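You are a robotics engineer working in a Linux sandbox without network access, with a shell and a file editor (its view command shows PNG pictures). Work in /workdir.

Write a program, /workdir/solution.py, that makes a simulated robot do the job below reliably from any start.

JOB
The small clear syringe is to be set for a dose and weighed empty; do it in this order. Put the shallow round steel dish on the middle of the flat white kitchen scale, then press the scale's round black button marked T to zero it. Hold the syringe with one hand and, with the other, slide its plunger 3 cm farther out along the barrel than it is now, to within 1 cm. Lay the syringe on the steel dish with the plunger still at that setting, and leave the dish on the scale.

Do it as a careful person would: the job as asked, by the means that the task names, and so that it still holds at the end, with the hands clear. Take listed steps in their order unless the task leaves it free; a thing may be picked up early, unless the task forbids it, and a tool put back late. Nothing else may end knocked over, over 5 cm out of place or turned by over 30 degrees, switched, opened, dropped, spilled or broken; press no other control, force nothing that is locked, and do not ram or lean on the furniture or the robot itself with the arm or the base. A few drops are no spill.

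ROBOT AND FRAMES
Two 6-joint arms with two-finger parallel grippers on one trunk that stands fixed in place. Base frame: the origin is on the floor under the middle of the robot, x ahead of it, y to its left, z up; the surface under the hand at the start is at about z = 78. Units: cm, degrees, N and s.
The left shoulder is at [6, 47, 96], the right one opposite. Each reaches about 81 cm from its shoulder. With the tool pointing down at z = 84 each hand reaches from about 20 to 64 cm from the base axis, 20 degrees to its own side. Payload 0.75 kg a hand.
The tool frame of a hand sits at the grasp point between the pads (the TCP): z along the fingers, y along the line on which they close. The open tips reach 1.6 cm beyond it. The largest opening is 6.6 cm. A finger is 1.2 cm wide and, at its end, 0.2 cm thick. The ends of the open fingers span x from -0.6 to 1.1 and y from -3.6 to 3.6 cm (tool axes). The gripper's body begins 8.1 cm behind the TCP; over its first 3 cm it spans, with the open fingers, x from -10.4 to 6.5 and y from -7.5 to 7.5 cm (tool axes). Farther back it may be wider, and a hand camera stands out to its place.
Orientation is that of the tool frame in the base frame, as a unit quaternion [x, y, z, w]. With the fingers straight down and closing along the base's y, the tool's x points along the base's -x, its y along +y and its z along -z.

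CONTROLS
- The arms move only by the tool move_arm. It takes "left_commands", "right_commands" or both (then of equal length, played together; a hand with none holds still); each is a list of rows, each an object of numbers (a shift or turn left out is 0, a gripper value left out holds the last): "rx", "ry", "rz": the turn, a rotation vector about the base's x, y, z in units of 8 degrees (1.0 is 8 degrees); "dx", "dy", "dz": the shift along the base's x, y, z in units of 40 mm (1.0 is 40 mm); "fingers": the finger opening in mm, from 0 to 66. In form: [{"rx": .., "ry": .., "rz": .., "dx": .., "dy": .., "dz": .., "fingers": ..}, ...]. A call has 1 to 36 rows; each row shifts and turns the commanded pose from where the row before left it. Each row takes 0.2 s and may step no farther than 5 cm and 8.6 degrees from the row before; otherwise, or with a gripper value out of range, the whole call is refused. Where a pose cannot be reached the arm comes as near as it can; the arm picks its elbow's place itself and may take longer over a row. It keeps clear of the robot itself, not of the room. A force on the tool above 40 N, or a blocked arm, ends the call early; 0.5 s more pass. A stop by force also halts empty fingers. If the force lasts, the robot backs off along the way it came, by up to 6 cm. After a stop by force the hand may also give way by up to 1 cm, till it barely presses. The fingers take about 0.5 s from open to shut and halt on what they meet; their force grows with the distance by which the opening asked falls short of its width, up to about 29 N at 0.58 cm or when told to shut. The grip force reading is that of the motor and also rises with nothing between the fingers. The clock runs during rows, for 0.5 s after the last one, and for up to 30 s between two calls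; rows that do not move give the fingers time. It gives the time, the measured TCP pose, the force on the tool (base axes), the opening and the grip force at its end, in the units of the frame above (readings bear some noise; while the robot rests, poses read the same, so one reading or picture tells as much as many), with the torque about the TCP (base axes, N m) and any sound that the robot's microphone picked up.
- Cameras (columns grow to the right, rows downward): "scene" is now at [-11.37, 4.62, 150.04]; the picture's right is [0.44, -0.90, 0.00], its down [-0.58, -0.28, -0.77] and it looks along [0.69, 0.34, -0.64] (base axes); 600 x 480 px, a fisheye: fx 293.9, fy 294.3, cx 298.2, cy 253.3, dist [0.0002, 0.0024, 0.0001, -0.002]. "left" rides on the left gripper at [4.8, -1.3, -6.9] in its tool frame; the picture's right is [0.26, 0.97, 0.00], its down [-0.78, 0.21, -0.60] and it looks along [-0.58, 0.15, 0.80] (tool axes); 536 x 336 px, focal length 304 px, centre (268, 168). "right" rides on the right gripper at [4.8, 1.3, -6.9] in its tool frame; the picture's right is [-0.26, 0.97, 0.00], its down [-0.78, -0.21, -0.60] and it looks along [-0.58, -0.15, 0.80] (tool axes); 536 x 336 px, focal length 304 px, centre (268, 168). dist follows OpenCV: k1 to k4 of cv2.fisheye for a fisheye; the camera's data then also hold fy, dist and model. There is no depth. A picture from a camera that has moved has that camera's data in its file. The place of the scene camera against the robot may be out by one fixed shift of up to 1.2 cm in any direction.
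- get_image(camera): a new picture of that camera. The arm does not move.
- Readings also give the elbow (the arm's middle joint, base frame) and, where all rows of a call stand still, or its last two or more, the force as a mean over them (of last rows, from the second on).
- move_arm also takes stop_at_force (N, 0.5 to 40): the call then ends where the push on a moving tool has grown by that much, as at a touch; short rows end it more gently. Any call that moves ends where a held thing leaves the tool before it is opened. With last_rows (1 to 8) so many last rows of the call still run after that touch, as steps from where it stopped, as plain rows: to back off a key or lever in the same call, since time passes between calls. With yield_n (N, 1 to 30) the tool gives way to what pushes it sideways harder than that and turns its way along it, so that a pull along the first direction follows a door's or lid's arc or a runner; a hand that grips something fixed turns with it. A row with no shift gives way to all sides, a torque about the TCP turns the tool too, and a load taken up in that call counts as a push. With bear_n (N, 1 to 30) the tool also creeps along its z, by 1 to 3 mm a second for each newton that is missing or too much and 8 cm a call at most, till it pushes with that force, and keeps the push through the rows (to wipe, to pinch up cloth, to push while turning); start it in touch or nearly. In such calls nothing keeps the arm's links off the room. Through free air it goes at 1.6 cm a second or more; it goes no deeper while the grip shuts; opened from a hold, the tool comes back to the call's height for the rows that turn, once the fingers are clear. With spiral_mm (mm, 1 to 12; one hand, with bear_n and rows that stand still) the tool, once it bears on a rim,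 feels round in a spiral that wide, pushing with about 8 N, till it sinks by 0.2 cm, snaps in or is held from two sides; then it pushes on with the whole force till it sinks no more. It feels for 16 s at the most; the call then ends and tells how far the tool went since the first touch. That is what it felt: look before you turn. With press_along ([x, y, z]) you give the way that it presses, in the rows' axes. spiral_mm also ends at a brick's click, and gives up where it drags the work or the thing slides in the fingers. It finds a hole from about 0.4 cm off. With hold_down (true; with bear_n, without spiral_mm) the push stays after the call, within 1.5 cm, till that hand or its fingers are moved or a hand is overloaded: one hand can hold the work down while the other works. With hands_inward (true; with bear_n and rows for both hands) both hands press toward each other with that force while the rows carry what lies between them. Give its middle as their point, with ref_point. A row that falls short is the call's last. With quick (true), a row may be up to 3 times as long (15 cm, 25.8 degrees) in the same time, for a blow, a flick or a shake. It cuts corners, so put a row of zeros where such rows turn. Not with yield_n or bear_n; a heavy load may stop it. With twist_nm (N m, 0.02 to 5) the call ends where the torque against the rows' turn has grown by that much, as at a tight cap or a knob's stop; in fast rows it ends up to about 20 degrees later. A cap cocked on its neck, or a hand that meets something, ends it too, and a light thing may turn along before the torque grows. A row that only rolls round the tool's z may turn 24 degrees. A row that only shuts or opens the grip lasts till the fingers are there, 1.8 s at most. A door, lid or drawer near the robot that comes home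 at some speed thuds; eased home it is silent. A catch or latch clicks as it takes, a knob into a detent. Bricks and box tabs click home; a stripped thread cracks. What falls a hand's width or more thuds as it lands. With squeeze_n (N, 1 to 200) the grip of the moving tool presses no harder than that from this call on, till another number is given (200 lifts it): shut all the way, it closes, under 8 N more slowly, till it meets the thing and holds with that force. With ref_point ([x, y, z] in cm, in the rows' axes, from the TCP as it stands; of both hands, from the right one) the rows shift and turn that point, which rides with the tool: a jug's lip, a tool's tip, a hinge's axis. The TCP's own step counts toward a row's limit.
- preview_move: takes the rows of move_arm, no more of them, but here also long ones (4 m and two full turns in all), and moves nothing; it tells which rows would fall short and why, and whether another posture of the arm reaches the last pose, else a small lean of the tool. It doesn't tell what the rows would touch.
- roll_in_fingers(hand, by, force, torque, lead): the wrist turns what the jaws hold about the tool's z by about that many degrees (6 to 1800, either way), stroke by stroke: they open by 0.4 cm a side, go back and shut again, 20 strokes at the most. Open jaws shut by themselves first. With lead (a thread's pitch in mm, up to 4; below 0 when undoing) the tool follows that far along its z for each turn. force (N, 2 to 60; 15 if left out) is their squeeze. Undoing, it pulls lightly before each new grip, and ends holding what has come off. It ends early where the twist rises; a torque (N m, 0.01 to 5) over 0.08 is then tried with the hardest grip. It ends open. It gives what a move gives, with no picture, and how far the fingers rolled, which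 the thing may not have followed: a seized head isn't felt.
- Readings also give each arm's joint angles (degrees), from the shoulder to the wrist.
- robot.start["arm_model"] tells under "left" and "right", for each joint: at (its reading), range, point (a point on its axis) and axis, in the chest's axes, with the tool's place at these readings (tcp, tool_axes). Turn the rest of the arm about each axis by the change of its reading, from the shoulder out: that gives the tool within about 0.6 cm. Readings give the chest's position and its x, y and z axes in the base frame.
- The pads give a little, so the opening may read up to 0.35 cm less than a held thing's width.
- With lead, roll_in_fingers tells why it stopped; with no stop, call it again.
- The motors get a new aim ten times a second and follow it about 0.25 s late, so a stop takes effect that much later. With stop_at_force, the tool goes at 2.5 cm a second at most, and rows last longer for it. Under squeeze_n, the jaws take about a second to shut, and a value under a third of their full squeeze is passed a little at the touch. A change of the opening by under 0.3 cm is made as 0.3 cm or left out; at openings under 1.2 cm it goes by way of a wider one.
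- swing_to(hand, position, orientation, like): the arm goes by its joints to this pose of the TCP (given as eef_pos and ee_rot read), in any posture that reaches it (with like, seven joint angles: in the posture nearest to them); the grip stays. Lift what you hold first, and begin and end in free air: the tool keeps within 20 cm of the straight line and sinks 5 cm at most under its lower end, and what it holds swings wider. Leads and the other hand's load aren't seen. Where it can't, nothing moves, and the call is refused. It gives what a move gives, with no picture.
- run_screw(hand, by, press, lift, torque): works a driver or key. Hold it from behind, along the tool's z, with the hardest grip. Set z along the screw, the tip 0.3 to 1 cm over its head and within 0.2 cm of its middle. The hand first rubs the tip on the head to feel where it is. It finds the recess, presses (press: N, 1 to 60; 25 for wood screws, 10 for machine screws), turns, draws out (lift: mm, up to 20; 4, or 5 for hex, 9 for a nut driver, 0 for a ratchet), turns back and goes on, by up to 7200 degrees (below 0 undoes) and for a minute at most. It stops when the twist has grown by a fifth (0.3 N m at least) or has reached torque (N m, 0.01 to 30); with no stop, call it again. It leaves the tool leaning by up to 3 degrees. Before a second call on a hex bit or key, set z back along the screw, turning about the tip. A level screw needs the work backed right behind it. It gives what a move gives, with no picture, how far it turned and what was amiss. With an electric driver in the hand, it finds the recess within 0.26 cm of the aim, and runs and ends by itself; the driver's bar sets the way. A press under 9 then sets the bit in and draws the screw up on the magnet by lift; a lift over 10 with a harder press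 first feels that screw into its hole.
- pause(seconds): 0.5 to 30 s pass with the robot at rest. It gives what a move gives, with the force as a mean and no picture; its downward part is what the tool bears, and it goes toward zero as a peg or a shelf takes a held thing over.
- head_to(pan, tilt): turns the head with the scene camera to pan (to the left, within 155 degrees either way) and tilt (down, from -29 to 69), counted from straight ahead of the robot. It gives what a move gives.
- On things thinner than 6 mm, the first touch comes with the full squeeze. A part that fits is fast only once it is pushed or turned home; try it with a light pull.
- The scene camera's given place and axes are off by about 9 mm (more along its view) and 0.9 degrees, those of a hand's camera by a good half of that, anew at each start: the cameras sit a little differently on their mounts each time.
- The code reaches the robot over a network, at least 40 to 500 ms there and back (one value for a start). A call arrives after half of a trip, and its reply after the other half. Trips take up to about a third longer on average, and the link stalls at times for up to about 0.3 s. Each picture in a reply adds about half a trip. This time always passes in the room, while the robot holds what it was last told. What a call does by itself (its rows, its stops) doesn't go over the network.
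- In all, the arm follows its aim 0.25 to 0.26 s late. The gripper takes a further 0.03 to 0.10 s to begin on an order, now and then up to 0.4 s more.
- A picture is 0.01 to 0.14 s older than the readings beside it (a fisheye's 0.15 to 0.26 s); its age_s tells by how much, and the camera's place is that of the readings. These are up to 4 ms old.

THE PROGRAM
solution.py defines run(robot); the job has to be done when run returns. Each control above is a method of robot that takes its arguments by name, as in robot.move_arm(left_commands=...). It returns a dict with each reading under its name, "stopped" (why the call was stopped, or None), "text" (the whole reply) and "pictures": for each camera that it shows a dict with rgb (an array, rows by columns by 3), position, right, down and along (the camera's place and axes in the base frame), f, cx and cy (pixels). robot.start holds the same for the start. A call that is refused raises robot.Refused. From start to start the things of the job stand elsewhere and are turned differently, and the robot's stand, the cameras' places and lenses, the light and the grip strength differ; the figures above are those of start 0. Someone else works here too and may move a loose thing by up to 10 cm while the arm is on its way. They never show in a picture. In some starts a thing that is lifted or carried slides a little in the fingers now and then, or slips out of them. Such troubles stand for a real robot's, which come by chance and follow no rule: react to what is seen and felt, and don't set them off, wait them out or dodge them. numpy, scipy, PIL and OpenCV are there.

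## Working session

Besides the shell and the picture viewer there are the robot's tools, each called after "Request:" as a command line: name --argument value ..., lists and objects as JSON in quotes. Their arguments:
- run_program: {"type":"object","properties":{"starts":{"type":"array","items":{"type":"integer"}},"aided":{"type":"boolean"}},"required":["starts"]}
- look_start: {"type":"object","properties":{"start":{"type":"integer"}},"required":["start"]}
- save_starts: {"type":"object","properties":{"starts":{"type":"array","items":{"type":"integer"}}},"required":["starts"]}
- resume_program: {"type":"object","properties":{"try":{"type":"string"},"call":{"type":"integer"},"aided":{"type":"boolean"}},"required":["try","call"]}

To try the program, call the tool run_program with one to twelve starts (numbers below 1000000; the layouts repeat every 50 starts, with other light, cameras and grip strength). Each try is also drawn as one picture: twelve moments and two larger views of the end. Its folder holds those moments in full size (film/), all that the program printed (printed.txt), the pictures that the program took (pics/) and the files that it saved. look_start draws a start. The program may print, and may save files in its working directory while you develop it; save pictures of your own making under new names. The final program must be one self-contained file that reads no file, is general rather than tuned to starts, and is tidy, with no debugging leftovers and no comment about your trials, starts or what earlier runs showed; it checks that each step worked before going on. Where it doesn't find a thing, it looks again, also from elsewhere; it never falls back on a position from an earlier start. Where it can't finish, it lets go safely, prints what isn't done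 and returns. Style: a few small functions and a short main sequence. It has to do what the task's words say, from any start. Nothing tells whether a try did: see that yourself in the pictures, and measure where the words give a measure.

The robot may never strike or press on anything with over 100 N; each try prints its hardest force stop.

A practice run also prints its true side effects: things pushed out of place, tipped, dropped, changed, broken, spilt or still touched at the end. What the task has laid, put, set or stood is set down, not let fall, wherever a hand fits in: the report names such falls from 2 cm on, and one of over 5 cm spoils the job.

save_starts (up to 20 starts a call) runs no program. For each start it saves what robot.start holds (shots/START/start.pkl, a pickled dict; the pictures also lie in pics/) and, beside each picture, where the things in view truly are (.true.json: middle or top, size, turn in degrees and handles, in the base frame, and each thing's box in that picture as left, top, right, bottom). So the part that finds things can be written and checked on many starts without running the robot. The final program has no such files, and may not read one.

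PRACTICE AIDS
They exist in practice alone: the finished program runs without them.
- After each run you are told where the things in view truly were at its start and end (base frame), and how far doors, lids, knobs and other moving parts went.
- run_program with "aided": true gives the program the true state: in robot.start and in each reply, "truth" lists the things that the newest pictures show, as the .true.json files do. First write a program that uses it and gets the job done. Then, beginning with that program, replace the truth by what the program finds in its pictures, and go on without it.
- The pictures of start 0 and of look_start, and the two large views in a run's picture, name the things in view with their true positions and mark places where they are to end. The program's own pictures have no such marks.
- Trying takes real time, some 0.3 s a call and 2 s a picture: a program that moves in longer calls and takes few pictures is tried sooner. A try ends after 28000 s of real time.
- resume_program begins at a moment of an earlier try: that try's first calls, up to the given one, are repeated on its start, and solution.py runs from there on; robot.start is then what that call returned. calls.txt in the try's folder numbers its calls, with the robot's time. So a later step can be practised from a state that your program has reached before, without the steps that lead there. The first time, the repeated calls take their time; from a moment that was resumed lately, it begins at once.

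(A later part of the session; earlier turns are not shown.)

```bash
cd /workdir; cat see.py
```

```text
"""Weigh an empty syringe: dish on the scale, tare, plunger out by 3 cm, syringe on the dish."""
from collections import namedtuple
from contextlib import suppress

import cv2
import numpy as np
from scipy.optimize import least_squares
from scipy.spatial.transform import Rotation as Rot

# Lengths are in cm and angles in degrees. A thing's pose is (x, y, yaw).
BENCH = 78.0
SCALE_TOP = BENCH + 1.8
SCALE_HALF = (11.0, 8.5)     # the scale's x runs towards the end with the display
PAN, BUTTON, DISPLAY = (-1.6, 0.0), (8.6, 5.5), (8.6, 0.0)
BUTTON_RADIUS, BUTTON_HEIGHT = 0.93, 0.3
DISH_RADIUS, DISH_HEIGHT = 4.92, 2.35
RIM = SCALE_TOP + DISH_HEIGHT
BARREL_RADIUS = 0.85
HEAD = 9.0                   # the syringe's x runs from the back of the dark stopper to the head
NOZZLE = 2.65                # from the nozzle's tip to there, with the plunger pushed home
DISH_SLOPE, PINCH_RADIUS = 23, 4.2
MIDDLE, BALANCE = (3.7, 0), (1.5, 0)    # of the plunger; of the whole syringe
BARREL_GRIP, HEAD_GRIP = (-0.3, 0), (HEAD - 0.35, 0)
DOSE = 3.0

WORK_MIDDLE, SAFE_LEVEL = (42, -2), BENCH + 10
WRIST, EASY_REACH, FULL_REACH = 21.5, 56.5, 58.5
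OPEN, SQUEEZE, FINGER_ROOM = 6.6, 20, 2.7
STAGE_YAW, HOLD_TILT, PULL_TILT = -90, 22, 30
SIDE_VIEWS = ((0, 12), (15, 15), (-15, 13), (30, 11), (-30, 16), (0, 18))    # turn and distance

TIP = np.array([0.3, 0.0, 1.55])    # middle of the fingertips, in tool axes
FINGER = np.array([[-0.74, 0, -1.5], [-0.26, 0, 1.55], [1.0, -0.16, 1.2], [1.2, 1.0, -0.5]])


# ---------------------------------------------------------------- pictures

def unit(yaw):
    return np.array([np.cos(np.radians(yaw)), np.sin(np.radians(yaw))])


def bearing(vector):
    return np.degrees(np.arctan2(vector[1], vector[0]))


def on(pose, point):
    """Base (x, y) of a point given in a thing's own axes."""
    return pose[:2] + point[0] * unit(pose[2]) + point[1] * unit(pose[2] + 90)


def grid(xs, ys):
    return np.stack(np.meshgrid(xs, ys, indexing="ij"), -1).reshape(-1, 2)


def ring(radius, count):
    return radius * unit(np.arange(count) * 360 / count).T


def pixels(picture, points):
    """Where base points lie in a picture."""
    local = (points - picture["position"]) @ picture["axes"]
    flat = local[..., :2] / np.maximum(local[..., 2:], 1e-3)
    if picture.get("model") == "fisheye":
        radius = np.linalg.norm(flat, axis=-1, keepdims=True) + 1e-9
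        angle = np.arctan(radius)
        flat = flat / radius * angle * np.polyval([*picture["dist"][::-1], 1], angle ** 2)
    return flat * [picture["f"], picture.get("fy", picture["f"])] + [picture["cx"] - 0.5, picture["cy"] - 0.5]


def on_plane(picture, spots, z):
    """Base points at height z that these pixels of a hand's picture show."""
    flat = (spots - [picture["cx"] - 0.5, picture["cy"] - 0.5]) / picture["f"]
    rays = np.c_[flat, np.ones(len(flat))] @ picture["axes"].T
    return picture["position"] + rays * (z - picture["position"][2]) / rays[:, 2:]


def lookup(image, spots):
    return cv2.remap(image, spots.astype(np.float32), None, cv2.INTER_LINEAR, borderValue=(np.nan,) * 4)


class TopView:
    """A picture redrawn as a level plane from above: log brightness and greyness, NaN where hidden."""

    def __init__(self, picture, z, centre, half):
        self.cell = 0.2 if picture.get("model") == "fisheye" else 0.06
        self.corner = np.asarray(centre[:2]) - half
        steps = np.arange(0, 2 * half, self.cell)
        x, y = np.meshgrid(self.corner[0] + steps, self.corner[1] + steps)
        rgb = picture["rgb"].astype(np.float32) + 8
        rgb[picture["hidden"]] = np.nan
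        rgb = cv2.GaussianBlur(lookup(rgb, pixels(picture, np.dstack([x, y, 0 * x + z]))), (3, 3), 0)
        self.image = np.log(np.dstack([rgb.mean(2) / 255, rgb[..., 2] / rgb[..., 0]]))

    def at(self, poses, points):
        """(brightness, greyness) at a thing's points, each as poses by points."""
        poses, points = np.atleast_2d(poses), np.atleast_2d(points)
        spots = (poses[:, :1] - self.corner[0] + 1j * (poses[:, 1:2] - self.corner[1])
                 + np.exp(1j * np.radians(poses[:, 2:3])) * (points[:, 0] + 1j * points[:, 1])) / self.cell
        values = lookup(self.image, np.dstack([spots.real, spots.imag]))
        return values[..., 0], values[..., 1]

    def stands_out(self, poses, inner, outer):
        """From -1 to 1: the inner points are grey and differ from the outer ones."""
        (light, grey), (light_out, grey_out) = self.at(poses, inner), self.at(poses, outer)
        both_grey = np.clip((grey_out + 0.35) / 0.15, 0, 1)
        contrast = np.maximum((grey - grey_out) / 0.25, -1 + both_grey) + both_grey * np.abs(light - light_out) / 0.3
        return np.tanh(contrast) * np.clip((grey + 0.55) / 0.3, 0, 1)

    def tinted(self, poses, inner, outer):
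        """From -1 to 1: the inner points are greyer than the outer ones or, on a white ground, darker."""
        (light, grey), (light_out, grey_out) = self.at(poses, inner), self.at(poses, outer)
        white = np.clip((grey_out + 0.35) / 0.15, 0, 1)
        return np.tanh(((1 - white) * (grey - grey_out) + white * (light_out - light)) / 0.15)

    def darker(self, poses, dark, bright):
        """From -1 to 1: the first points are darker than the second."""
        return np.tanh((self.at(poses, bright)[0] - self.at(poses, dark)[0]) / 0.5)


def fit_of(signs):
    """One figure for each pose from weighted signs; what is hidden counts for nothing."""
    return sum(weight * np.nan_to_num(values).mean(1) for weight, values in signs)


def scale_signs(view, poses):
    long, wide = SCALE_HALF
    sides, ends = grid(np.linspace(-8.5, 8.5, 10), [-wide, wide]), grid([-long, long], np.linspace(-6, 6, 8))
    edge, out = np.r_[sides, ends], np.r_[np.sign(sides) * [0, 1], np.sign(ends) * [1, 0]]
    return [(0.3, view.stands_out(poses, edge - 0.25 * out, edge + 0.25 * out)),
            (0.4, view.stands_out(poses, edge - 1.2 * out, edge + 1.2 * out)),
            (0.3, view.darker(poses, BUTTON + ring(0.6, 8), BUTTON + ring(1.3, 8)))]


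def button_signs(view, poses):
    return [(0.5, view.darker(poses, ring(BUTTON_RADIUS - gap, 16), ring(BUTTON_RADIUS + gap, 16)))
            for gap in (0.1, 0.3)]


def dish_signs(view, poses):
    rim = ring(1, 40)
    return [(0.4, view.stands_out(poses, rim * (DISH_RADIUS - 0.15), rim * (DISH_RADIUS + 0.15))),
            (0.4, view.stands_out(poses, rim * (DISH_RADIUS - 0.5), rim * (DISH_RADIUS + 0.5))),
            (0.2, view.darker(poses, rim[::2] * (DISH_RADIUS - 0.4), rim[::2] * 2))]


def bar_signs(view, poses):
    """The syringe as the far scene camera shows it: a dim grey bar, about its middle, on plain bench."""
    along = np.linspace(-4.5, 4.5, 10)
    light, grey = view.at(poses, grid(along, [0]))
    dim, greyer, plain = [], [], []
    for side in (-1, 1):
        near, far = view.at(poses, grid(along, [1.5 * side])), view.at(poses, grid(along, [2.8 * side]))
        dim.append(np.tanh((near[0] - light) / 0.2))
        greyer.append(np.tanh((grey - near[1]) / 0.12))
        plain.append(np.exp(-((near[0] - far[0]) / 0.25) ** 2) * (far[0] > -1.6) * (light > -2))
    plain = np.minimum(*plain)
    return [(0.5, np.minimum(*dim) * plain), (0.5, np.minimum(*greyer) * plain)]


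def syringe_signs(view, poses):
    """The opaque plunger: an even grey bar with a dark stopper at one end."""
    along, across = np.linspace(0.4, HEAD - 0.6, 12), [-0.4, 0.4]
    stopper = grid([-0.2, -0.6, -1.0], across)
    behind = view.darker(poses, stopper, stopper * [-1, 1])
    apart = np.fmin(*[view.stands_out(poses, stopper, outer) for outer in (stopper * [1, 3.3], stopper - [1.4, 0])])
    head = view.stands_out(poses, grid([HEAD, HEAD - 0.6], across), grid([HEAD + 0.4, HEAD + 0.9], across))
    rod = np.fmax(*[view.at(poses, grid(along, [y]))[0] for y in across])
    even = np.exp(-((rod - np.roll(rod, 1, axis=1)) / 0.5) ** 2) * np.clip((rod + 1.9) / 0.4, 0, 1)
    even[np.isnan(even) & np.isfinite(rod)] = 1

    def flanks(inner, outer):
        return even * np.minimum(*[view.stands_out(poses, grid(along, [inner * side]), grid(along, [outer * side]))
                                   for side in (-1, 1)])

    return [(0.25, flanks(0.35, 1.3)), (0.25, flanks(0.6, 0.95)), (0.15, behind),
            (0.2, np.minimum(behind, apart)), (0.15, head)]


def stopper_signs(view, poses):
    """The back edge of the stopper."""
    dark = grid([-0.1, -0.25, -0.6], [-0.4, 0.4])
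    return [(1, view.darker(poses, dark, dark * [-1, 1]))]


def nozzle_signs(view, poses):
    """The barrel's front end, about the nozzle's tip."""
    nozzle, shoulder = grid(np.linspace(0.2, 0.9, 4), [0]), grid([1.4, 1.7], [-0.55, 0.55])
    narrow = np.minimum(*[view.tinted(poses, nozzle, nozzle + [0, side]) for side in (-0.55, 0.55)])
    return [(0.4, narrow), (0.2, view.tinted(poses, nozzle[:2], -nozzle[:2])),
            (0.25, view.tinted(poses, shoulder, [2.3, 0] - shoulder * [1, -1])),
            (0.15, view.tinted(poses, shoulder, shoulder * [1, 2.2]))]


# What shows a thing, the least fit, its middle, its turns either way, the search step, the heights to try.
Kind = namedtuple("Kind", "signs least middle turn step levels", defaults=((0, 0), 0, 0.4, (0,)))
SCALE = Kind(scale_signs, 0.65, turn=180, step=0.9)
KEY = Kind(button_signs, 0.6)
DISH = Kind(dish_signs, 0.5, step=0.35, levels=(-1, -0.5, 0, 0.5, 1))
SYRINGE = Kind(syringe_signs, 0.65, MIDDLE, 180)
BAR = Kind(bar_signs, 0.2, turn=90)


def plunger_setting(picture, syringe, z):
    """How far the plunger is out, from the stopper to the nozzle; NaN if either doesn't show clearly."""
    view, marks = TopView(picture, z, syringe, 12), []
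    for signs, alongs in ((stopper_signs, np.arange(-1, 1, 0.05)), (nozzle_signs, np.arange(-9, -2, 0.05))):
        poses = np.array([[*on(syringe, point), syringe[2]] for point in grid(alongs, np.arange(-0.5, 0.51, 0.1))])
        scores = fit_of(signs(view, poses)).reshape(len(alongs), -1).max(1)
        best = alongs[np.argmax(scores)]
        marks.append(best if scores.max() > 0.1 + max(scores[np.abs(alongs - best) > 0.6].max(), 0.45) else np.nan)
    return marks[0] - marks[1] - NOZZLE


def reads_zero(picture, scale):
    """Whether the display shows just a 0 before its unit; None if it can't be read."""
    view = TopView(picture, SCALE_TOP, on(scale, DISPLAY), 5)
    light = view.at(scale, DISPLAY + grid(np.arange(-2, 2, 0.05), np.arange(-3.4, 3.4, 0.05)))[0].reshape(80, -1)
    ink = cv2.morphologyEx(np.nan_to_num(light), cv2.MORPH_BLACKHAT, np.ones((11, 11))) > 0.2
    boxes = cv2.connectedComponentsWithStats(ink.astype(np.uint8))[2][1:]
    glyphs = sorted((box for box in boxes if box[4] > 40 and box[3] > 8), key=lambda box: box[0])
    if len(glyphs) < 2 or not all(22 < box[3] < 40 for box in glyphs) or np.isnan(light[24:-24, 18:-18]).any():
        return None
    left, top, width, height, _ = glyphs[0]
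    hollow = not ink[top + height * 3 // 10:top + height * 7 // 10, left + width // 2].any()
    return len(glyphs) == 2 and hollow


def climb(score, guess, spread):
    """The best-scoring point near a guess, by sampling again and again round the best tries."""
    rng = np.random.default_rng(0)
    tries = np.vstack([guess, guess + np.asarray(spread) * rng.uniform(-1, 1, (300, len(guess)))])
    for _ in range(10):
        best = tries[np.argsort(score(tries))[-30:]]
        tries = np.vstack([best, rng.multivariate_normal(best.mean(0), 2 * np.cov(best.T), 200)])
    return best[-1]


def matches(picture, kind, z, guess, radius, turn):
    """Poses near a guess that fit a kind of thing at height z, as (pose, fit, share in sight)."""
    view = TopView(picture, z, guess, radius + 15)

    def score(poses):
        return fit_of(kind.signs(view, poses))

    step = min(kind.step * max(view.cell / 0.15, 1), radius / 6)
    offsets, turns = np.arange(-radius, radius + 1e-6, step), np.arange(-turn, turn + 1e-6, 6)
    poses = guess + np.stack(np.meshgrid(offsets, offsets, turns), -1).reshape(-1, 3)
    scores = np.concatenate([score(poses[k:k + 20000]) for k in range(0, len(poses), 20000)])
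    found = []
    while len(found) < 3 + radius / 4 and scores.max() > 0:
        seed = poses[np.argmax(scores)]
        scores[(np.abs(poses - seed) < [2 + radius / 8, 2 + radius / 8, 30]).all(1)] = 0
        pose = climb(score, seed, [1.5 * step, 1.5 * step, min(turn, 6)])
        sight = sum(weight * np.isfinite(values).mean() for weight, values in kind.signs(view, pose))
        found.append((pose, score(pose)[0] / max(sight, 0.3), sight))
    return found


def locate(picture, kind, z, guess, radius, turn, leniency=0.0):
    """The pose of a thing near a guess, or None if it doesn't show there."""
    found = [match for level in kind.levels for match in matches(picture, kind, z + level, guess, radius, turn)]
    pose, fit, _ = max(found, key=lambda match: match[1] * np.sqrt(match[2]), default=(None, 0, 0))
    return pose if fit > kind.least - leniency else None


def finger_outline(opening):
    """Points round the end of each finger in tool axes, as fingers by corners."""
    return np.array([(FINGER + [0, opening / 2, 0]) * [1, side, 1] for side in (-1, 1)])


def finger_mask(camera, opening):
    """The pixels that the hand's own fingers cover."""
    mask = np.zeros(camera["rgb"].shape[:2], np.uint8)
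    for side_end, tip, tip_end, back in pixels(camera, finger_outline(opening)):
        outline = np.int32([tip + 9 * (side_end - tip), tip, tip_end, tip_end + 9 * (back - tip_end)])
        cv2.fillPoly(mask, [outline], 1)
    return cv2.dilate(mask, np.ones((7, 7))) > 0


def camera_shift(camera, pictures, opening):
    """How far the hand's camera sits from its given place (tool axes), from the fingers' outline."""
    bright = np.max([picture["rgb"].max(2) for picture in pictures], 0).astype(np.float32)
    bright = np.clip((bright - 25) / 60, 0, 1)
    corners = finger_outline(opening)
    share = np.linspace(0.12, 0.88, 8)[:, None]

    def score(shifts, image, gap):
        spots = pixels(camera, corners - shifts[:, None, None])[:, :, :, None]
        edges = np.diff(spots, axis=2)
        out = edges[..., ::-1] * np.array([[-1, 1], [1, -1]])[:, None, None]
        out *= gap / np.linalg.norm(out, axis=-1, keepdims=True)
        spots = spots[:, :, :-1] + share * edges
        outside, inside = (lookup(image, (spots + side * out).reshape(len(shifts), -1, 2)) for side in (1, -1))
        return np.nan_to_num(outside - inside).mean(1)

    shift = np.zeros(3)
    for gap, spread in ((12, 1.5), (5, 0.6), (2, 0.25)):
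        image = cv2.GaussianBlur(bright, (0, 0), 0.7 * gap)
        shift = climb(lambda shifts: score(shifts, image, gap), shift, [spread] * 3)
    return shift, score(shift[None], image, gap)[0]


def grain_pairs(first, second):
    """Pixels that show the same spots of the bench's grain in two pictures."""
    features = []
    for picture in (first, second):
        rgb = picture["rgb"]
        smooth = cv2.blur(rgb, (5, 5)).astype(int)
        wood = (smooth[..., 0] > 1.25 * smooth[..., 2] + 15) & ~picture["hidden"]
        grey = cv2.createCLAHE(3, (4, 4)).apply(cv2.cvtColor(rgb, cv2.COLOR_RGB2GRAY))
        features.append(cv2.SIFT_create(1500, contrastThreshold=0.015).detectAndCompute(
            grey, cv2.erode(wood.astype(np.uint8), np.ones((7, 7)))))
    (keys, marks), (keys2, marks2) = features
    if min(len(keys), len(keys2)) < 20:
        return np.empty((0, 2, 2))
    pairs = np.array([(keys[a.queryIdx].pt, keys2[a.trainIdx].pt)
                      for a, b in cv2.BFMatcher().knnMatch(marks, marks2, k=2) if a.distance < 0.85 * b.distance])
    if len(pairs) < 12:
        return np.empty((0, 2, 2))
    return pairs[cv2.findHomography(pairs[:, 0], pairs[:, 1], cv2.RANSAC, 1.5)[1][:, 0] > 0]


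def hand_skew(pictures):
    """The turn from the hand's read to its true attitude: the one that makes the bench level in all views."""
    links = [(a, b, grain_pairs(pictures[a], pictures[b])) for a in range(len(pictures)) for b in range(a)]

    def misfit(values):
        slack = values[4:].reshape(-1, 6)
        views = []
        for picture, own in zip(pictures, slack):
            turn = Rot.from_rotvec(values[:3] + own[:3], degrees=True)
            views.append(dict(picture, axes=turn.as_matrix() @ picture["axes"],
                              position=picture["tcp"] + own[3:] + turn.apply(picture["position"] - picture["tcp"])))
        errors = [np.arcsinh(pixels(views[b], on_plane(views[a], pairs[:, 0], BENCH + values[3])) - pairs[:, 1])
                  for a, b, pairs in links]
        return np.r_[np.vstack(errors).ravel(), values[:4] / [3, 3, 3, 0.5], (slack / np.repeat([0.3, 0.15], 3)).ravel()]

    values = least_squares(misfit, np.zeros(4 + 6 * len(pictures))).x
    return Rot.from_rotvec(values[:3], degrees=True), sum(len(pairs) for _, _, pairs in links)
```

```bash
cd /workdir; cat act.py
```

```text
# ---------------------------------------------------------------- hands

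class Setback(Exception):
    """A step didn't work out and has to be tried again."""


def attitude(yaw, lean):
    """Fingers down, the camera facing along yaw, then the fingers swung towards the level vector lean."""
    return (Rot.from_rotvec([lean[1], -lean[0], 0], degrees=True) * Rot.from_euler("z", yaw, degrees=True)
            * Rot.from_quat([0, 1, 0, 0]))


def with_axes(picture):
    return dict(picture, position=np.array(picture["position"]), hidden=np.zeros(picture["rgb"].shape[:2], bool),
                axes=np.array([picture["right"], picture["down"], picture["along"]]).T)


class Hand:
    """One arm. Its aim is the commanded fingertips' place, yaw and lean: (x, y, z, yaw, lean x, lean y)."""

    def __init__(self, robot, side):
        self.robot, self.side = robot, side
        self.sign = 1 if side == "left" else -1
        self.shoulder, self.rest = np.array([6.0, 47 * self.sign, 96]), np.array([29.0, 35 * self.sign, 99])
        self.skew, self.shift, self.rise = Rot.identity(), np.zeros(3), 0.0
        self.drag, self.load, self.taken_from = 0.0, None, None
        self.note(robot.start)
        self.sent = tcp, rot = self.read
        self.aim = np.r_[self.tip, bearing(rot.apply([-1, 0, 0])), 0, 0]
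        picture = with_axes(robot.start["pictures"][side])
        self.camera = dict(picture, position=rot.inv().apply(picture["position"] - tcp),
                           axes=rot.inv().as_matrix() @ picture["axes"])

    @property
    def tip(self):
        return self.read[0] + (self.skew * self.read[1]).apply(TIP) + [0, 0, self.rise]

    def note(self, reply):
        self.reply, self.opening = reply, reply[self.side + "_grip_width"]
        self.borne = reply[self.side + "_contact_force"][2]
        self.read = np.array(reply[self.side + "_eef_pos"]), Rot.from_quat(reply[self.side + "_ee_rot"])

    def play(self, rows, **options):
        for first in range(0, len(rows), 36):
            try:
                self.note(self.robot.move_arm(**{self.side + "_commands": rows[first:first + 36]}, **options))
                trouble = "out of reach" if "out of reach" in self.reply["text"] else self.reply["stopped"]
            except self.robot.Refused as refusal:
                trouble = refusal
            if trouble:
                self.sent, self.aim[:3] = self.read, self.tip
                raise Setback(f"the {self.side} hand was stopped: {trouble}")

    def send(self, aim, pace=3.0):
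        """Command a straight move, at up to pace cm a row, as far as the arm reaches."""
        while self.stretch(aim[:3], aim[4:]) > FULL_REACH:
            aim[:2] -= 0.1 * unit(self.radial(aim))
        way = aim - self.aim
        count = int(np.ceil(max(np.linalg.norm(way[:3]) / pace, np.abs(way[3:]).sum() / 7, 1)))
        rows = []
        for stop in np.linspace(self.aim, aim, count + 1)[1:]:
            rot = attitude(stop[3], stop[4:])
            tcp, rot = stop[:3] - rot.apply(TIP) - [0, 0, self.rise], self.skew.inv() * rot
            step = np.r_[(tcp - self.sent[0]) / 4, (rot * self.sent[1].inv()).as_rotvec(degrees=True) / 8]
            parts = int(max(np.linalg.norm(step[:3]), np.linalg.norm(step[3:]))) + 1
            rows += [dict(zip(("dx", "dy", "dz", "rx", "ry", "rz"), map(float, step / parts)))] * parts
            self.sent = tcp, rot
        self.aim = np.array(aim, float)
        self.play(rows)

    def nudge(self, way, pace=1.0):
        self.send(self.aim + [*way, 0, 0, 0], pace)

    def fingers(self, opening, squeeze=200):
        self.play([{"fingers": 10.0 * opening}] * 3, squeeze_n=squeeze)

    def travel(self, tip, yaw, lean=(0, 0)):
        """Take the empty hand to a pose by way of a safe level."""
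        if self.tip[2] < SAFE_LEVEL - 1.5:
            self.nudge([0, 0, SAFE_LEVEL + 1 - self.aim[2]], 3)
        self.send(np.r_[tip[:2], max(tip[2], SAFE_LEVEL), yaw, lean])
        if tip[2] < SAFE_LEVEL:
            self.nudge([0, 0, tip[2] - SAFE_LEVEL], 3)
            self.drag = self.borne

    def carry(self, place, yaw, lean, level):
        """Take a held thing to a place, no higher than it has to be."""
        for _ in range(4):
            if self.tip[2] < level - 0.3:
                self.nudge([0, 0, level - self.tip[2]])
        self.send(np.r_[place[:2], self.aim[2], yaw, lean], 1.5)

    def park(self):
        if np.abs(self.aim[:2] - self.rest[:2]).max() > 1:
            self.travel(self.rest, 0)

    def creep(self, target):
        """Come down on a place in short steps, steering by the readings, since the joints stick."""
        for _ in range(8):
            error = target - self.tip
            if np.linalg.norm(error[:2]) < 0.2 and error[2] > -0.2 or self.borne > self.drag + 10:
                break
            self.nudge([*error[:2], np.clip(error[2], -1.2, 0)])
        if np.linalg.norm((target - self.tip)[:2]) > 0.6:
            raise Setback(f"the {self.side} hand didn't get to its place")

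    def touch(self, target, push=3.0):
        """Come down till something near the target's height bears a push beyond the joints' drag, then ease off."""
        self.creep(target + [0, 0, 1.3])
        while self.tip[2] > target[2] - 2.5:
            height = self.tip[2]
            self.nudge([*0.4 * (target - self.tip)[:2] * (self.borne < self.drag + 1), -0.25], 0.15)
            if self.borne > self.drag + push and height - self.tip[2] < 0.12:
                break
        height = self.tip[2]
        self.nudge([0, 0, height - 0.1 - self.aim[2]], 0.4)
        if not -2.5 < height - target[2] < 1.6:
            raise Setback(f"the {self.side} hand met nothing at the height it expected")
        return height

    def grip(self, thing, place, z, widths):
        """Feel for the level z, or the bench below it, and close on a thing; gives the fingertips' height there."""
        lowest = np.abs((self.skew * self.read[1]).as_matrix()[2, :2]) @ [0.6, self.opening / 2 + 0.1]
        felt = self.touch(np.r_[place, z + lowest]) - lowest
        self.fingers(0, SQUEEZE)
        if not widths[0] <= self.opening <= widths[1]:
            raise Setback(f"the {self.side} hand didn't close on the thing")
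        z = z if felt > (z + BENCH) / 2 else BENCH
        self.rise += z - felt
        self.aim[2] += z - felt
        self.load, self.taken_from = thing, np.r_[self.tip, self.aim[3:]]
        return self.tip[2] - z

    def let_go(self):
        """Open and lift the hand. The pose of what it held is brought up to date by the way the hand has come."""
        if self.load is not None:
            turn = self.aim[3] - self.taken_from[3]
            self.load[:] = *on(np.r_[self.tip[:2], turn], self.load[:2] - self.taken_from[:2]), self.load[2] + turn
            self.load = None
        if self.opening < 3:
            self.fingers(self.opening + 2.2)
        self.nudge([0, 0, 8], 1.5)
        self.fingers(OPEN)

    def radial(self, place):
        return bearing(place[:2] - self.shoulder[:2])

    def stretch(self, tip, lean=(0, 0)):
        """Distance from the shoulder to the wrist."""
        return np.linalg.norm(tip - attitude(0, lean).apply([0, 0, WRIST]) - self.shoulder)

    def lean_for(self, tip):
        """The least outward lean that brings a place within easy reach, as far as the hand's body allows."""
        leans = np.arange(0, 31, 3)[:, None] * unit(self.radial(tip))
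        return next((lean for lean in leans if self.stretch(tip, lean) < EASY_REACH), leans[-1])

    def look(self):
        """A picture from the hand's camera, with the camera's pose corrected."""
        picture = with_axes(self.robot.get_image(camera=self.side)["pictures"][self.side])
        rot = Rot.from_matrix(picture["axes"] @ self.camera["axes"].T)
        tcp = picture["position"] - rot.apply(self.camera["position"]) + [0, 0, self.rise]
        place = self.camera["position"] + self.shift
        return dict(picture, tcp=tcp, position=tcp + (self.skew * rot).apply(place),
                    axes=self.skew.as_matrix() @ picture["axes"],
                    hidden=finger_mask(dict(self.camera, position=place), self.opening))

    def view(self, point, yaw=None, lean=None, gap=12.0):
        """Stand back from a point so that it shows between the open fingertips, and take a picture."""
        yaw = self.radial(point) if yaw is None else yaw
        lean = self.lean_for(point + gap * np.r_[-0.45 * unit(yaw), 0.9]) if lean is None else lean
        ray = attitude(yaw, lean).apply(TIP - self.camera["position"])
        self.travel(point - gap * ray / np.linalg.norm(ray), yaw, lean)
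        return self.look()

    def calibrate(self, place):
        """Learn the camera's seat from the fingers and the hand's true attitude from the bench's grain."""
        pictures = []
        for offset in ((0, 0, 14), (-6, 5, 16), (1, 8, 19), (4, -2, 17), (-4, -4, 14)):
            tip = np.r_[place, BENCH] + offset * np.array([1, self.sign, 1])
            self.travel(tip, self.radial(place), self.lean_for(tip))
            pictures.append(self.look())
            if len(pictures) >= 3:
                shift, outline = camera_shift(self.camera, pictures, self.opening)
                seated = [dict(picture, position=picture["position"] + picture["axes"] @ self.camera["axes"].T @ shift)
                          for picture in pictures]
                skew, spots = hand_skew(seated)
                if outline > 0.4 and spots > 60:
                    break
        self.shift, self.skew = shift, skew


# ---------------------------------------------------------------- finding things

class Rig:
    """The robot's two hands and what it knows of the job."""

    def __init__(self, robot):
        self.robot = robot
        self.left, self.right = Hand(robot, "left"), Hand(robot, "right")
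        self.scale = self.dish = self.syringe = None
        self.drawn, self.wanted = 0.0, None    # how far the plunger is out, and how far it has to be

    def take(self, hand):
        """Make room for one hand."""
        (self.right if hand is self.left else self.left).park()
        return hand

    def scene(self, pan=0, tilt=50):
        self.left.park()
        self.right.park()
        self.robot.head_to(pan=pan, tilt=tilt)
        self.robot.pause(seconds=0.5)
        return with_axes(self.robot.get_image(camera="scene")["pictures"]["scene"])


def guesses(rig, known, kind, z):
    """Places worth a close look: where the thing was last, where the scene camera sees its like, then everywhere."""
    if known is not None:
        yield known[:2]
    for pan, tilt in ((0, 50), (-15, 56)):
        found = matches(rig.scene(pan, tilt), kind, z, np.r_[WORK_MIDDLE, 0], 28, kind.turn)
        places = []
        for pose, fit, _ in sorted(found, key=lambda match: -match[1] * match[2]):
            if fit > 0.25 and pose[0] < 66 and all(np.linalg.norm(pose[:2] - place) > 6 for place in places):
                places.append(pose[:2])
        yield from places[:4]
    yield from grid([28, 40, 52], [-30, -18, -6, 6, 18])


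def inspect(hand, place, kind, z, gap=12):
    """The thing's pose from a centred close look near a place; None if it isn't there."""
    for leniency in (0.15, 0.1, 0):
        picture = hand.view(np.r_[place, z], gap=gap)
        pose = locate(picture, kind, z, np.r_[place, 0], 8, kind.turn, leniency)
        if pose is None:
            return None
        if np.linalg.norm(on(pose, kind.middle) - place) < 2.5:
            return locate(picture, kind, z, pose, 1, min(kind.turn, 6))
        place = on(pose, kind.middle)
    return None


def confirm(hand, pose, kind, z):
    """The thing's pose as seen from where the hand is now; a setback if it is no longer there."""
    seen = locate(hand.look(), kind, z, pose, 2, min(kind.turn, 12))
    if seen is None or np.linalg.norm((seen - pose)[:2]) > 2.7:
        raise Setback("a thing is no longer where it was seen")
    return seen


def scale_gap(rig, places):
    """How far the nearest of these places lies outside the scale's outline; below 0 on the scale."""
    offsets = (np.atleast_2d(places)[:, :2] - rig.scale[:2]) @ unit(rig.scale[2] + np.array([0, 90]))
    return (np.abs(offsets) - SCALE_HALF).max(1).min()


def ground(rig, places):
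    """Height of what a thing at these places lies on: the scale or the bench."""
    return SCALE_TOP if scale_gap(rig, places) < 0 else BENCH


def syringe_line(rig, pose, end=HEAD):
    """Places along a syringe in this pose, from its nozzle to its head."""
    return pose[:2] + np.linspace(-NOZZLE - rig.drawn, end, 9)[:, None] * unit(pose[2])


def find_scale(rig):
    for place in guesses(rig, rig.scale, SCALE, SCALE_TOP):
        pose = inspect(rig.take(rig.left), place, SCALE, SCALE_TOP, gap=24)
        if pose is not None:
            rig.scale = pose
            return
    raise Setback("the scale wasn't found")


def find_dish(rig):
    """Sets the dish's pose, and gives the hand that saw it and can reach it."""
    for place in guesses(rig, rig.dish, DISH, BENCH + DISH_HEIGHT):
        hand = rig.take(rig.left if dish_stretch(rig.left, place) < FULL_REACH else rig.right)
        pose = inspect(hand, place, DISH, ground(rig, place) + DISH_HEIGHT)
        if pose is not None:
            rig.dish = pose
            return hand
    raise Setback("the dish wasn't found")


def find_syringe(rig):
    """Sets the syringe's pose, and gives the hand that saw it."""
    known = None if rig.syringe is None else on(rig.syringe, MIDDLE)
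    for place in guesses(rig, known, BAR, BENCH + BARREL_RADIUS):
        hand = rig.take(rig.right if place[1] < 0 else rig.left)
        pose = inspect(hand, place, SYRINGE, ground(rig, place) + BARREL_RADIUS)
        if pose is not None:
            rig.syringe = np.r_[pose[:2], (pose[2] - STAGE_YAW + 180) % 360 - 180 + STAGE_YAW]
            return hand
    raise Setback("the syringe wasn't found")


def bare_spot(rig, outline, cost, thing):
    """The place with most bare bench round an outline, less a cost. The points of thing don't count as taken."""
    picture = rig.scene()
    view = TopView(picture, BENCH, WORK_MIDDLE, 36)
    light = np.nan_to_num(view.image[..., 0], nan=-9)
    taken = ((light < -1.5) | (cv2.morphologyEx(light, cv2.MORPH_BLACKHAT, np.ones((15, 15))) > 0.3)).astype(np.uint8)
    scale = locate(picture, SCALE, SCALE_TOP, rig.scale, 5, 6)
    corner = view.corner if scale is None else view.corner + (rig.scale - scale)[:2]
    for point in thing:
        cv2.circle(taken, np.int32((point - corner) / view.cell), int(3.5 / view.cell), 0, -1)
    corners = [on(rig.scale, point) for point in np.array([[1, 1], [1, -1], [-1, -1], [-1, 1]]) * SCALE_HALF]
    cv2.fillPoly(taken, [np.int32((corners - corner) / view.cell)], 1)
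    room = cv2.distanceTransform(1 - taken, cv2.DIST_L2, 5) * view.cell
    places = grid(np.arange(25, 52.0), np.arange(-25, 16.0))
    clearance = np.nan_to_num(lookup(room, (places[:, None] + outline - corner) / view.cell)).min(1)
    merit = np.minimum(clearance, 6) + 2 * np.minimum(clearance, 3)
    return places[np.argmax(merit - [cost(np.r_[place, BENCH]) for place in places])]


# ---------------------------------------------------------------- the job

def prepare(rig):
    for hand in (rig.right, rig.left):
        hand.fingers(OPEN)
        rig.take(hand).calibrate(np.array([32, 12 * hand.sign - 4]))


def dish_grip(hand, place):
    """Fingertips' place, yaw and lean that pinch the dish's wall on the side nearest the shoulder."""
    outward = hand.radial(place)
    return place[:2] - PINCH_RADIUS * unit(outward), outward + 90 * hand.sign, DISH_SLOPE * unit(outward)


def dish_stretch(hand, place):
    spot, _, lean = dish_grip(hand, place)
    return hand.stretch(np.r_[spot, BENCH + 3], lean)


def move_dish(rig, hand, goal):
    """Carry the dish by its wall to a place and set it down there."""
    z = ground(rig, rig.dish)
    spot, yaw, lean = dish_grip(hand, rig.dish)
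    hand.travel(np.r_[spot, z + 5.5], yaw, lean)
    hand.fingers(3.2)
    rig.dish = confirm(hand, rig.dish, DISH, z + DISH_HEIGHT)
    held = hand.grip(rig.dish, dish_grip(hand, rig.dish)[0], z, (0.12, 0.8))
    spot, yaw, lean = dish_grip(hand, goal)
    hand.carry(spot, yaw, lean, SCALE_TOP + held + 1.5)
    hand.touch(np.r_[spot, ground(rig, goal) + held])
    hand.let_go()


def place_dish(rig, within):
    """See to it that the dish stands on the middle of the scale; tells whether it had to be moved."""
    allowance = np.zeros(2)
    for moves in range(4):
        find_scale(rig)
        hand, goal = find_dish(rig), on(rig.scale, PAN)
        miss = rig.dish[:2] - goal
        if np.linalg.norm(miss) < within:
            return moves > 0
        if np.linalg.norm(miss) < 2.5 and moves > 0:
            allowance -= 0.6 * miss
        if dish_stretch(hand, goal) > FULL_REACH:
            goal = bare_spot(rig, ring(3, 8), lambda place: max(dish_stretch(rig.left, place), dish_stretch(hand, place), 54),
                             rig.dish[:2] + ring(3, 8))
        move_dish(rig, hand, goal + allowance)
    raise Setback("the dish isn't on the middle of the scale")


def shows_zero(rig):
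    """Read the display from several sides, since lamps glare on it, till two readings agree."""
    hand, display, readings = rig.take(rig.left), np.r_[on(rig.scale, DISPLAY), SCALE_TOP], []
    for turn in (60, 30, 0, -30):
        zero = reads_zero(hand.view(display, hand.radial(display) + turn, gap=10), rig.scale)
        if zero is not None and zero in readings:
            return zero
        readings.append(zero)
    raise Setback("the display can't be read")


def tare(rig):
    place_dish(rig, 1.3)
    z = SCALE_TOP + BUTTON_HEIGHT
    for push in (6, 10, 16):
        hand, tip = rig.take(rig.left), np.r_[on(rig.scale, BUTTON), z]
        hand.travel(tip + [0, 0, 3.5], hand.radial(tip), hand.lean_for(tip))
        hand.fingers(0, SQUEEZE)
        tip[:2] = confirm(hand, np.r_[tip[:2], 0], KEY, z)[:2]
        hand.touch(tip, push)
        hand.nudge([0, 0, 6])
        hand.fingers(OPEN)
        if not place_dish(rig, 2.2) and shows_zero(rig):
            return
    raise Setback("the scale doesn't show zero")


def grip_syringe(rig, hand, point, yaw, lean):
    """Close a hand on the lying syringe at one of its points; gives the fingertips' height over its underside."""
    z = ground(rig, syringe_line(rig, rig.syringe))
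    hand.travel(np.r_[on(rig.syringe, point), z + 4.5], yaw, lean)
    hand.fingers(3.8)
    rig.syringe = confirm(hand, rig.syringe, SYRINGE, z + BARREL_RADIUS)
    return hand.grip(rig.syringe, on(rig.syringe, point) + 0.55 * np.tan(np.radians(lean)), z, (0.35, 2.1))


def move_syringe(rig, hand, goal, lean):
    """Take the syringe where the fingers clear the scale's edge, and lay it down in another pose on the bench."""
    point = max((BALANCE, (5, 0), (7.7, 0), (1.5, 1.1), (1.5, -1.1)),
                key=lambda point: min(abs(scale_gap(rig, on(rig.syringe, point))), FINGER_ROOM))
    start, end = on(rig.syringe, point), on(goal, (point[0], 0))
    ways = [(rig.syringe[2] + 180 * half, goal[2] - rig.syringe[2] + 360 * extra)
            for half in range(-3, 4) for extra in (-1, 0, 1)]
    yaw, turn = min(ways, key=lambda way: max(abs(way[0] - hand.radial(start)), abs(sum(way) - hand.radial(end))))
    held = grip_syringe(rig, hand, point, yaw, lean)
    hand.carry(end, yaw + turn, lean, SCALE_TOP + held + 1.5)
    hand.touch(np.r_[end, BENCH + held])
    hand.let_go()


def overreach(rig, spot):
    """By how much a syringe staged with its stopper here lies too far for a hand, or too near the trunk."""
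    return max(rig.left.stretch(spot, HOLD_TILT * unit(STAGE_YAW)) - 51, 28 - spot[0],
               rig.right.stretch(spot + [*HEAD * unit(STAGE_YAW), 0], -PULL_TILT * unit(STAGE_YAW)) - 50, 0)


def stage_syringe(rig):
    """Bring the syringe to where both hands can work on it, with its plunger towards the right hand."""
    for _ in range(4):
        hand = find_syringe(rig)
        line = syringe_line(rig, rig.syringe)
        here = np.r_[rig.syringe[:2], ground(rig, line)]
        if abs(rig.syringe[2] - STAGE_YAW) < 10 and overreach(rig, here) < 2.5 and scale_gap(rig, line) > FINGER_ROOM:
            return
        lean = hand.lean_for(np.r_[on(rig.syringe, BALANCE), here[2]])
        yaw = rig.syringe[2] if lean.any() else STAGE_YAW    # a leaning hand only fetches it nearer

        def cost(spot):
            reach = max(hand.stretch(spot) - 53, 0) + (0 if lean.any() else overreach(rig, spot))
            return reach + 0.05 * np.linalg.norm(spot - here)

        spot = bare_spot(rig, syringe_line(rig, np.r_[0, 0, yaw], HEAD + DOSE), cost, line)
        move_syringe(rig, hand, np.r_[spot, yaw], lean)
    raise Setback("the syringe doesn't lie where both hands reach it")


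def measure(rig, hand, z):
    """Look at the syringe from its side till two readings agree: sets its pose and how far its plunger is out."""
    radial, readings = hand.radial(rig.syringe), []
    across = radial + (rig.syringe[2] - radial) % 180 - 90
    for turn, gap in SIDE_VIEWS:
        picture = hand.view(np.r_[rig.syringe[:2] + 3.5 * unit(across + turn), z], across + turn, gap=gap)
        pose = locate(picture, SYRINGE, z, rig.syringe, 4, 36, leniency=0.08)
        if pose is not None:
            reading = plunger_setting(picture, pose, z)
            alike = [earlier for earlier in readings if abs(earlier - reading) < 0.35]
            if alike:
                rig.syringe, rig.drawn = pose, (alike[0] + reading) / 2
                rig.wanted = rig.wanted or rig.drawn + DOSE
                return
            readings.append(reading)
    raise Setback("the plunger's setting can't be seen")


def slide_plunger(rig, by):
    """The left hand holds the barrel while the right one slides the plunger along it."""
    left, right, yaw = rig.left, rig.right, rig.syringe[2]
    right.travel(np.r_[on(rig.syringe, (HEAD + 6, 0)), SAFE_LEVEL + 2], yaw, -PULL_TILT * unit(yaw))
    grip_syringe(rig, left, BARREL_GRIP, yaw + 180, HOLD_TILT * unit(yaw))
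    grip_syringe(rig, right, HEAD_GRIP, yaw, -PULL_TILT * unit(yaw))
    left.note(right.reply)
    way = np.r_[unit(rig.syringe[2]), 0]
    goal = right.tip - left.tip + by * way
    right.nudge([0, 0, 1.0])
    for _ in range(10):
        error = left.tip + goal - right.tip
        if abs(error @ way) < 0.12:
            break
        right.nudge(np.clip(error, -0.8, 0.8), 0.3)
        left.note(right.reply)
    right.let_go()
    right.nudge(8 * way, 3)
    left.let_go()


def set_dose(rig):
    if rig.wanted is None:
        with suppress(Setback):    # read the plunger before anything can have moved it
            measure(rig, find_syringe(rig), BENCH + BARREL_RADIUS)
    stage_syringe(rig)
    for _ in range(5):
        measure(rig, rig.take(rig.right), BENCH + BARREL_RADIUS)
        if abs(rig.wanted - rig.drawn) < 0.4:
            return
        slide_plunger(rig, rig.wanted - rig.drawn)
    raise Setback("the plunger isn't at its setting")


def lay_syringe(rig):
    """Lay the syringe across the dish's rim."""
    place_dish(rig, 2.2)
    hand, yaw = rig.take(rig.left), rig.syringe[2]
    lean = HOLD_TILT * unit(yaw)
    held = grip_syringe(rig, hand, BARREL_GRIP, yaw + 180, lean)
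    hand.carry(rig.dish, yaw + 180, lean, RIM + held + 1.8)
    rig.dish = confirm(hand, rig.dish, DISH, RIM)
    hand.touch(np.r_[rig.dish[:2] - 0.35 * unit(yaw), RIM + held])
    hand.let_go()


def lies_on_dish(rig):
    """Whether the scale shows a weight, and the syringe lies well balanced on the dish with its plunger still set."""
    find_scale(rig)
    if shows_zero(rig):
        return False
    hand = find_dish(rig)
    if max(np.linalg.norm(rig.dish[:2] - place) for place in (on(rig.scale, PAN), rig.syringe[:2])) > 3.5:
        return False
    with suppress(Setback):
        measure(rig, hand, RIM + BARREL_RADIUS)
        balance = np.linalg.norm(on(rig.syringe, BALANCE) - rig.dish[:2])
        return balance < DISH_RADIUS - 0.5 and abs(rig.wanted - rig.drawn) < 0.65
    return False


def weigh_syringe(rig):
    if rig.wanted is not None and lies_on_dish(rig):
        return
    set_dose(rig)
    lay_syringe(rig)
    if not lies_on_dish(rig):
        raise Setback("the syringe isn't on the dish at its setting")


def recover(rig):
    """Put back whatever is still held, and draw the hands clear."""
    for hand in (rig.right, rig.left):
        with suppress(Setback):
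            if hand.load is not None and hand.opening > 0.05 and np.linalg.norm(hand.tip - hand.taken_from[:3]) > 4:
                hand.carry(hand.taken_from, hand.taken_from[3], hand.taken_from[4:], hand.tip[2])
                hand.touch(hand.taken_from[:3])
        with suppress(Setback):
            if hand.opening < OPEN - 0.5:
                hand.let_go()


def attempt(rig, step, tries=8):
    for _ in range(tries):
        try:
            step(rig)
            return True
        except Setback as setback:
            print("Setback:", setback)
            recover(rig)
    return False


def run(robot):
    rig = Rig(robot)
    steps = [(prepare, "getting the hands ready"), (tare, "dish on the scale and zeroed"),
             (weigh_syringe, "plunger set and syringe on the dish")]
    while steps and attempt(rig, steps[0][0]):
        steps.pop(0)
    with suppress(Setback):
        rig.right.park()
        rig.left.park()
    print("Not done: " + "; ".join(name for _, name in steps) if steps else "Done.")
```

```bash
cd /workdir; cat t20.py; echo ------; cat t27.py; echo ------; cat t24.py; echo ------; cat off.py; echo -----; cat views.py; echo -----; cat dev.py
```

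```text
# collect syringe pictures with truth
from off import *
import re
out=[]
for d in sorted(glob.glob('runs/0*')):
    if not re.search(sys.argv[1],d) or not glob.glob(d+'/pics.pkl'): continue
    seen=set()
    for e in pickle.load(open(d+'/pics.pkl','rb'))[::-1]:
        if e['signs']!='syringe_signs' or e['call'] in seen or not e['found'] or 'syringe' not in e['truth'] or 'syringe plunger' not in e['truth']: continue
        seen.add(e['call'])
        t=e['truth']; a,b=np.array(t['syringe']['centre']),np.array(t['syringe plunger']['centre'])
        s=np.linalg.norm(a-b)-2.4; yaw=bearing(b-a); p=e['found'][0][0]
        good=np.linalg.norm(on(p,MIDDLE)-b[:2])<3 and abs((p[2]-yaw+180)%360-180)<15
        out.append(dict(run=d[5:],call=e['call'],pic=e['pic'],z=e['z'],args=e['args'],pose=p,fit=e['found'][0][1],sight=e['found'][0][2],s=s,good=good,truez=a[2],yaw=yaw,mid=b))
pickle.dump(out,open('syr.pkl','wb')); print(len(out),sum(o['good'] for o in out))
------
from off import *
from multiprocessing import Pool
D=[e for e in pickle.load(open('syr.pkl','rb')) if e['args'][1]==4][::-1]
def f(k):
    e=D[k]; picture,syringe,z=e['pic'],e['pose'],e['z']
    view=TopView(picture,z,syringe,12); out=[]
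    for signs, alongs in ((stopper_signs, np.arange(-1, 1, 0.05)), (nozzle_signs, np.arange(-9, -2, 0.05))):
        poses = np.array([[*on(syringe, point), syringe[2]] for point in grid(alongs, np.arange(-0.5, 0.51, 0.1))])
        scores = fit_of(signs(view, poses)).reshape(len(alongs), -1).max(1)
        best = alongs[np.argmax(scores)]; out+=[best,scores.max(),scores[np.abs(alongs - best) > 0.6].max()]
    return [plunger_setting(picture,syringe,z)]+out
if __name__=='__main__':
    R=Pool(2).map(f,range(len(D))); pickle.dump(R,open('r27.pkl','wb'))
    rows={}
    for e,r in zip(D,R):
        kind='dish' if e['z']>82 else 'first' if e['s']<2 and e['mid'][0]>37.2 else 'st%d'%round(e['s'])
        c='x' if not e['good'] or e['fit']<0.57 else 'S' if r[2]<0.1+max(r[3],.45) else 'N' if np.isnan(r[0]) else ''
        rows.setdefault((kind,e['run']),[]).append(c+('%+.1f'%(r[1]-r[4]-NOZZLE-e['s']) if c!='x' else ''))
    for k in sorted(rows): print(k[0],k[1][4:],' '.join(rows[k]))
------
from off import *
D=pickle.load(open('syr.pkl','rb')); K,R=pickle.load(open('syr_r.pkl','rb'))
ims=[];seen=set()
for k,r in zip(K,R):
    e=D[k];p=e['pose']
    if not eval(sys.argv[1]): continue
    key=(e['run'][4:],round(e['s']),e['z']>82)
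    if key in seen: continue
    seen.add(key)
    im,px=rect(e['pic'],e['z'],p,(-9.5,5),(-1.8,1.8),0.035)
    x=-2.8-r[0]; cv2.line(im,px((x,-1.8)),px((x,-1)),(0,0,255),1)
    txt(im,f"{e['run']} s={e['s']:.1f} r={r[0]:.2f} {r[1]:.2f}/{r[2]:.2f}",12); ims.append(im)
    if len(ims)==27: break
print(len(ims)); sheet(ims,3)
------
# offline helpers
import pickle,glob,numpy as np,cv2,sys
exec(open('/workdir/see.py').read())
np.set_printoptions(precision=2,suppress=True,linewidth=200)
def load(run): return pickle.load(open(glob.glob(f'/workdir/runs/*{run}*/pics.pkl')[-1],'rb'))
def rect(pic,z,pose,xr,yr,cell=0.04):
    xs=np.arange(*xr,cell); ys=np.arange(*yr,cell)[::-1]
    X,Y=np.meshgrid(xs,ys); P=pose[:2]+X[...,None]*unit(pose[2])+Y[...,None]*unit(pose[2]+90)
    uv=pixels(pic,np.dstack([P,0*X+z])).astype('float32')
    im=cv2.remap(pic['rgb'],uv,None,cv2.INTER_CUBIC)[...,::-1].copy()
    def px(p): return int((p[0]-xr[0])/cell),int((yr[1]-p[1])/cell)
    return im,px
def sheet(ims,cols,out='/workdir/v/a.png'):
    H=max(i.shape[0] for i in ims);W=max(i.shape[1] for i in ims);rows=(len(ims)+cols-1)//cols
    M=np.zeros((rows*(H+2),cols*(W+2),3),np.uint8)
    for k,i in enumerate(ims): M[k//cols*(H+2):k//cols*(H+2)+i.shape[0],k%cols*(W+2):k%cols*(W+2)+i.shape[1]]=i
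    cv2.imwrite(out,M)
def txt(im,s,y=12): cv2.putText(im,s,(2,y),0,0.42,(0,255,255),1)
-----

# ---- development only: record all side views
_measure = measure
_NM = [0]
def measure(rig, hand, z):
    _NM[0] += 1
    _measure(rig, hand, z)
    if _NM[0] == 2: return
    radial = hand.radial(rig.syringe); across = radial + (rig.syringe[2] - radial) % 180 - 90
    for turn, gap in SIDE_VIEWS[2:]:
        picture = hand.view(np.r_[rig.syringe[:2] + 3.5 * unit(across + turn), z], across + turn, gap=gap)
        pose = locate(picture, SYRINGE, z, rig.syringe, 4, 36, leniency=0.08)
        if pose is not None: plunger_setting(picture, pose, z)
-----


# ======================= development hooks (not part of the final program)
import pickle, time, traceback, sys
np.set_printoptions(precision=2, suppress=True, linewidth=200)
_LOG = open("log.txt", "w")
_ST = dict(calls=0, pics=0, t=0.0, depth=0, truth={}, PICS=[])
def _p(*a):
    print(f"[{_ST['calls']:3d} {_ST['t']:6.1f}]" + "  " * _ST['depth'], *a, file=_LOG, flush=True)
class _Proxy:
    def __init__(s, r): s._r = r; s.start = r.start; s.Refused = r.Refused
    def __getattr__(s, n):
        f = getattr(s._r, n)
        def g(**k):
            o = f(**k); _ST['calls'] += 1
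            _ST['t'] = o.get('time_s', _ST['t'])
            if n == 'get_image':
                _ST['pics'] += 1
                for t in o.get('truth') or []: _ST['truth'][t['name']] = t
            txt = o.get('text', '')
            extra = [l for l in txt.split('\n') if not l.startswith(('left_', 'right_', 'time_s', 'chest', 'head pan'))]
            if n == 'move_arm' and (o.get('stopped') or any(w in txt for w in ('sound', 'short', 'reach'))): _p('   TEXT', extra)
            return o
        return g
def _fmt(x):
    if isinstance(x, Hand): return x.side
    if isinstance(x, Kind): return x.signs.__name__
    if isinstance(x, (Rig, dict)) or callable(x): return getattr(x, '__name__', '.')
    if isinstance(x, np.ndarray) and x.ndim > 1: return "."
    if isinstance(x, float): return f"{x:.2f}"
    if isinstance(x, (list, tuple)): return '(' + ', '.join(map(_fmt, x)) + ')'
    return str(x)
def _trace(f, after=None):
    def g(*a, **k):
        _p(f.__name__, *map(_fmt, a), *[f'{n}={_fmt(v)}' for n, v in k.items()]); _ST['depth'] += 1
        try:
            r = f(*a, **k)
            if r is not None: _p('->', _fmt(r))
            if after: after(*a)
            return r
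        except Setback as e:
            _p('SETBACK', e); raise
        finally: _ST['depth'] -= 1
    g.__name__ = f.__name__
    return g
def _tr(*names):
    def after(*a):
        for n in names:
            t = _ST['truth'].get(n)
            if t: _p('   truth', n, t.get('centre'), t.get('yaw'))
    return after
_play = Hand.play
def _play2(s, rows, **k):
    try: _play(s, rows, **k)
    finally:
        err = (s.read[1] * s.sent[1].inv()).as_rotvec(degrees=True)
        _p(f". {s.side[0]} n={len(rows)} aim", s.aim, 'tip', s.tip, 'd', s.tip - s.aim[:3], 'rot', err.round(1), 'F', s.reply[s.side + '_contact_force'], 'w', s.opening, s.reply[s.side + '_grasp_force'])
Hand.play = _play2
_matches = matches
_FOUND = []
def matches(picture, kind, z, *a, **k):
    t = time.time(); r = _matches(picture, kind, z, *a, **k)
    _FOUND.extend((p, f, s, z) for p, f, s in r)
    if a[1] == 28:
        _p('matches', kind.signs.__name__, f'z={z:.2f}', [(p.round(2).tolist(), round(float(f), 2), round(float(s), 2)) for p, f, s in r[:4]], f'{time.time() - t:.1f}s')
        _ST['PICS'].append(dict(call=_ST['calls'], pic=picture, signs=kind.signs.__name__, z=z, args=a, found=sorted(r, key=lambda m: -m[1] * m[2]), truth=dict(_ST['truth'])))
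    return r
_locate = locate
def locate(picture, kind, z, *a, **k):
    _FOUND.clear(); t = time.time(); r = _locate(picture, kind, z, *a, **k)
    F = sorted(_FOUND, key=lambda m: -m[1] * np.sqrt(m[2])); F = F[:1] + [m for m in F[1:] if np.hypot(*(m[0] - F[0][0])[:2]) > 2][:1]
    _p('locate', kind.signs.__name__, f'z={z:.2f} r={a[1]}', 'NONE' if r is None else '', [(p.round(2).tolist(), round(float(f), 2), round(float(s), 2), round(zz - z, 1)) for p, f, s, zz in F], f'{time.time() - t:.1f}s')
    _ST['PICS'].append(dict(call=_ST['calls'], pic=picture, signs=kind.signs.__name__, z=z, args=a, found=[m[:3] for m in F], result=r, truth=dict(_ST['truth'])))
    return r
_rz = reads_zero
def reads_zero(picture, scale):
    r = _rz(picture, scale); _ST['PICS'].append(dict(call=_ST['calls'], pic=picture, signs='zero', scale=scale, found=r)); return r
for _n in 'grip touch let_go carry view'.split(): setattr(Hand, _n, _trace(getattr(Hand, _n)))
Hand.calibrate = _trace(Hand.calibrate, lambda s, *a: _p('shift', s.shift, 'skew', s.skew.as_rotvec(degrees=True)))
_A = dict(find_scale=_tr('kitchen scale'), find_dish=_tr('screw dish'), find_syringe=_tr('syringe', 'syringe plunger'), measure=_tr('syringe', 'syringe plunger'),
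          confirm=_tr('screw dish', 'syringe', 'syringe plunger', 'kitchen scale tare button'))
for _n in ('find_scale find_dish find_syringe confirm bare_spot prepare move_dish place_dish shows_zero tare grip_syringe move_syringe stage_syringe measure '
           'slide_plunger set_dose lay_syringe lies_on_dish recover camera_shift plunger_setting').split():
    if _n in globals(): globals()[_n] = _trace(globals()[_n], _A.get(_n))
_hs = hand_skew
def hand_skew(p):
    r = _hs(p); _p('hand_skew', r[0].as_rotvec(degrees=True), r[1]); _ST['PICS'].append(dict(call=_ST['calls'], signs='skew', pics=p, found=r)); return r
_run = run
def run(robot):
    try: _run(_Proxy(robot))
    except Exception: traceback.print_exc(file=sys.stdout)
    print('calls', _ST['calls'], 'pics', _ST['pics'], 'time', _ST['t'])
    pickle.dump(_ST['PICS'], open('pics.pkl', 'wb'))
```

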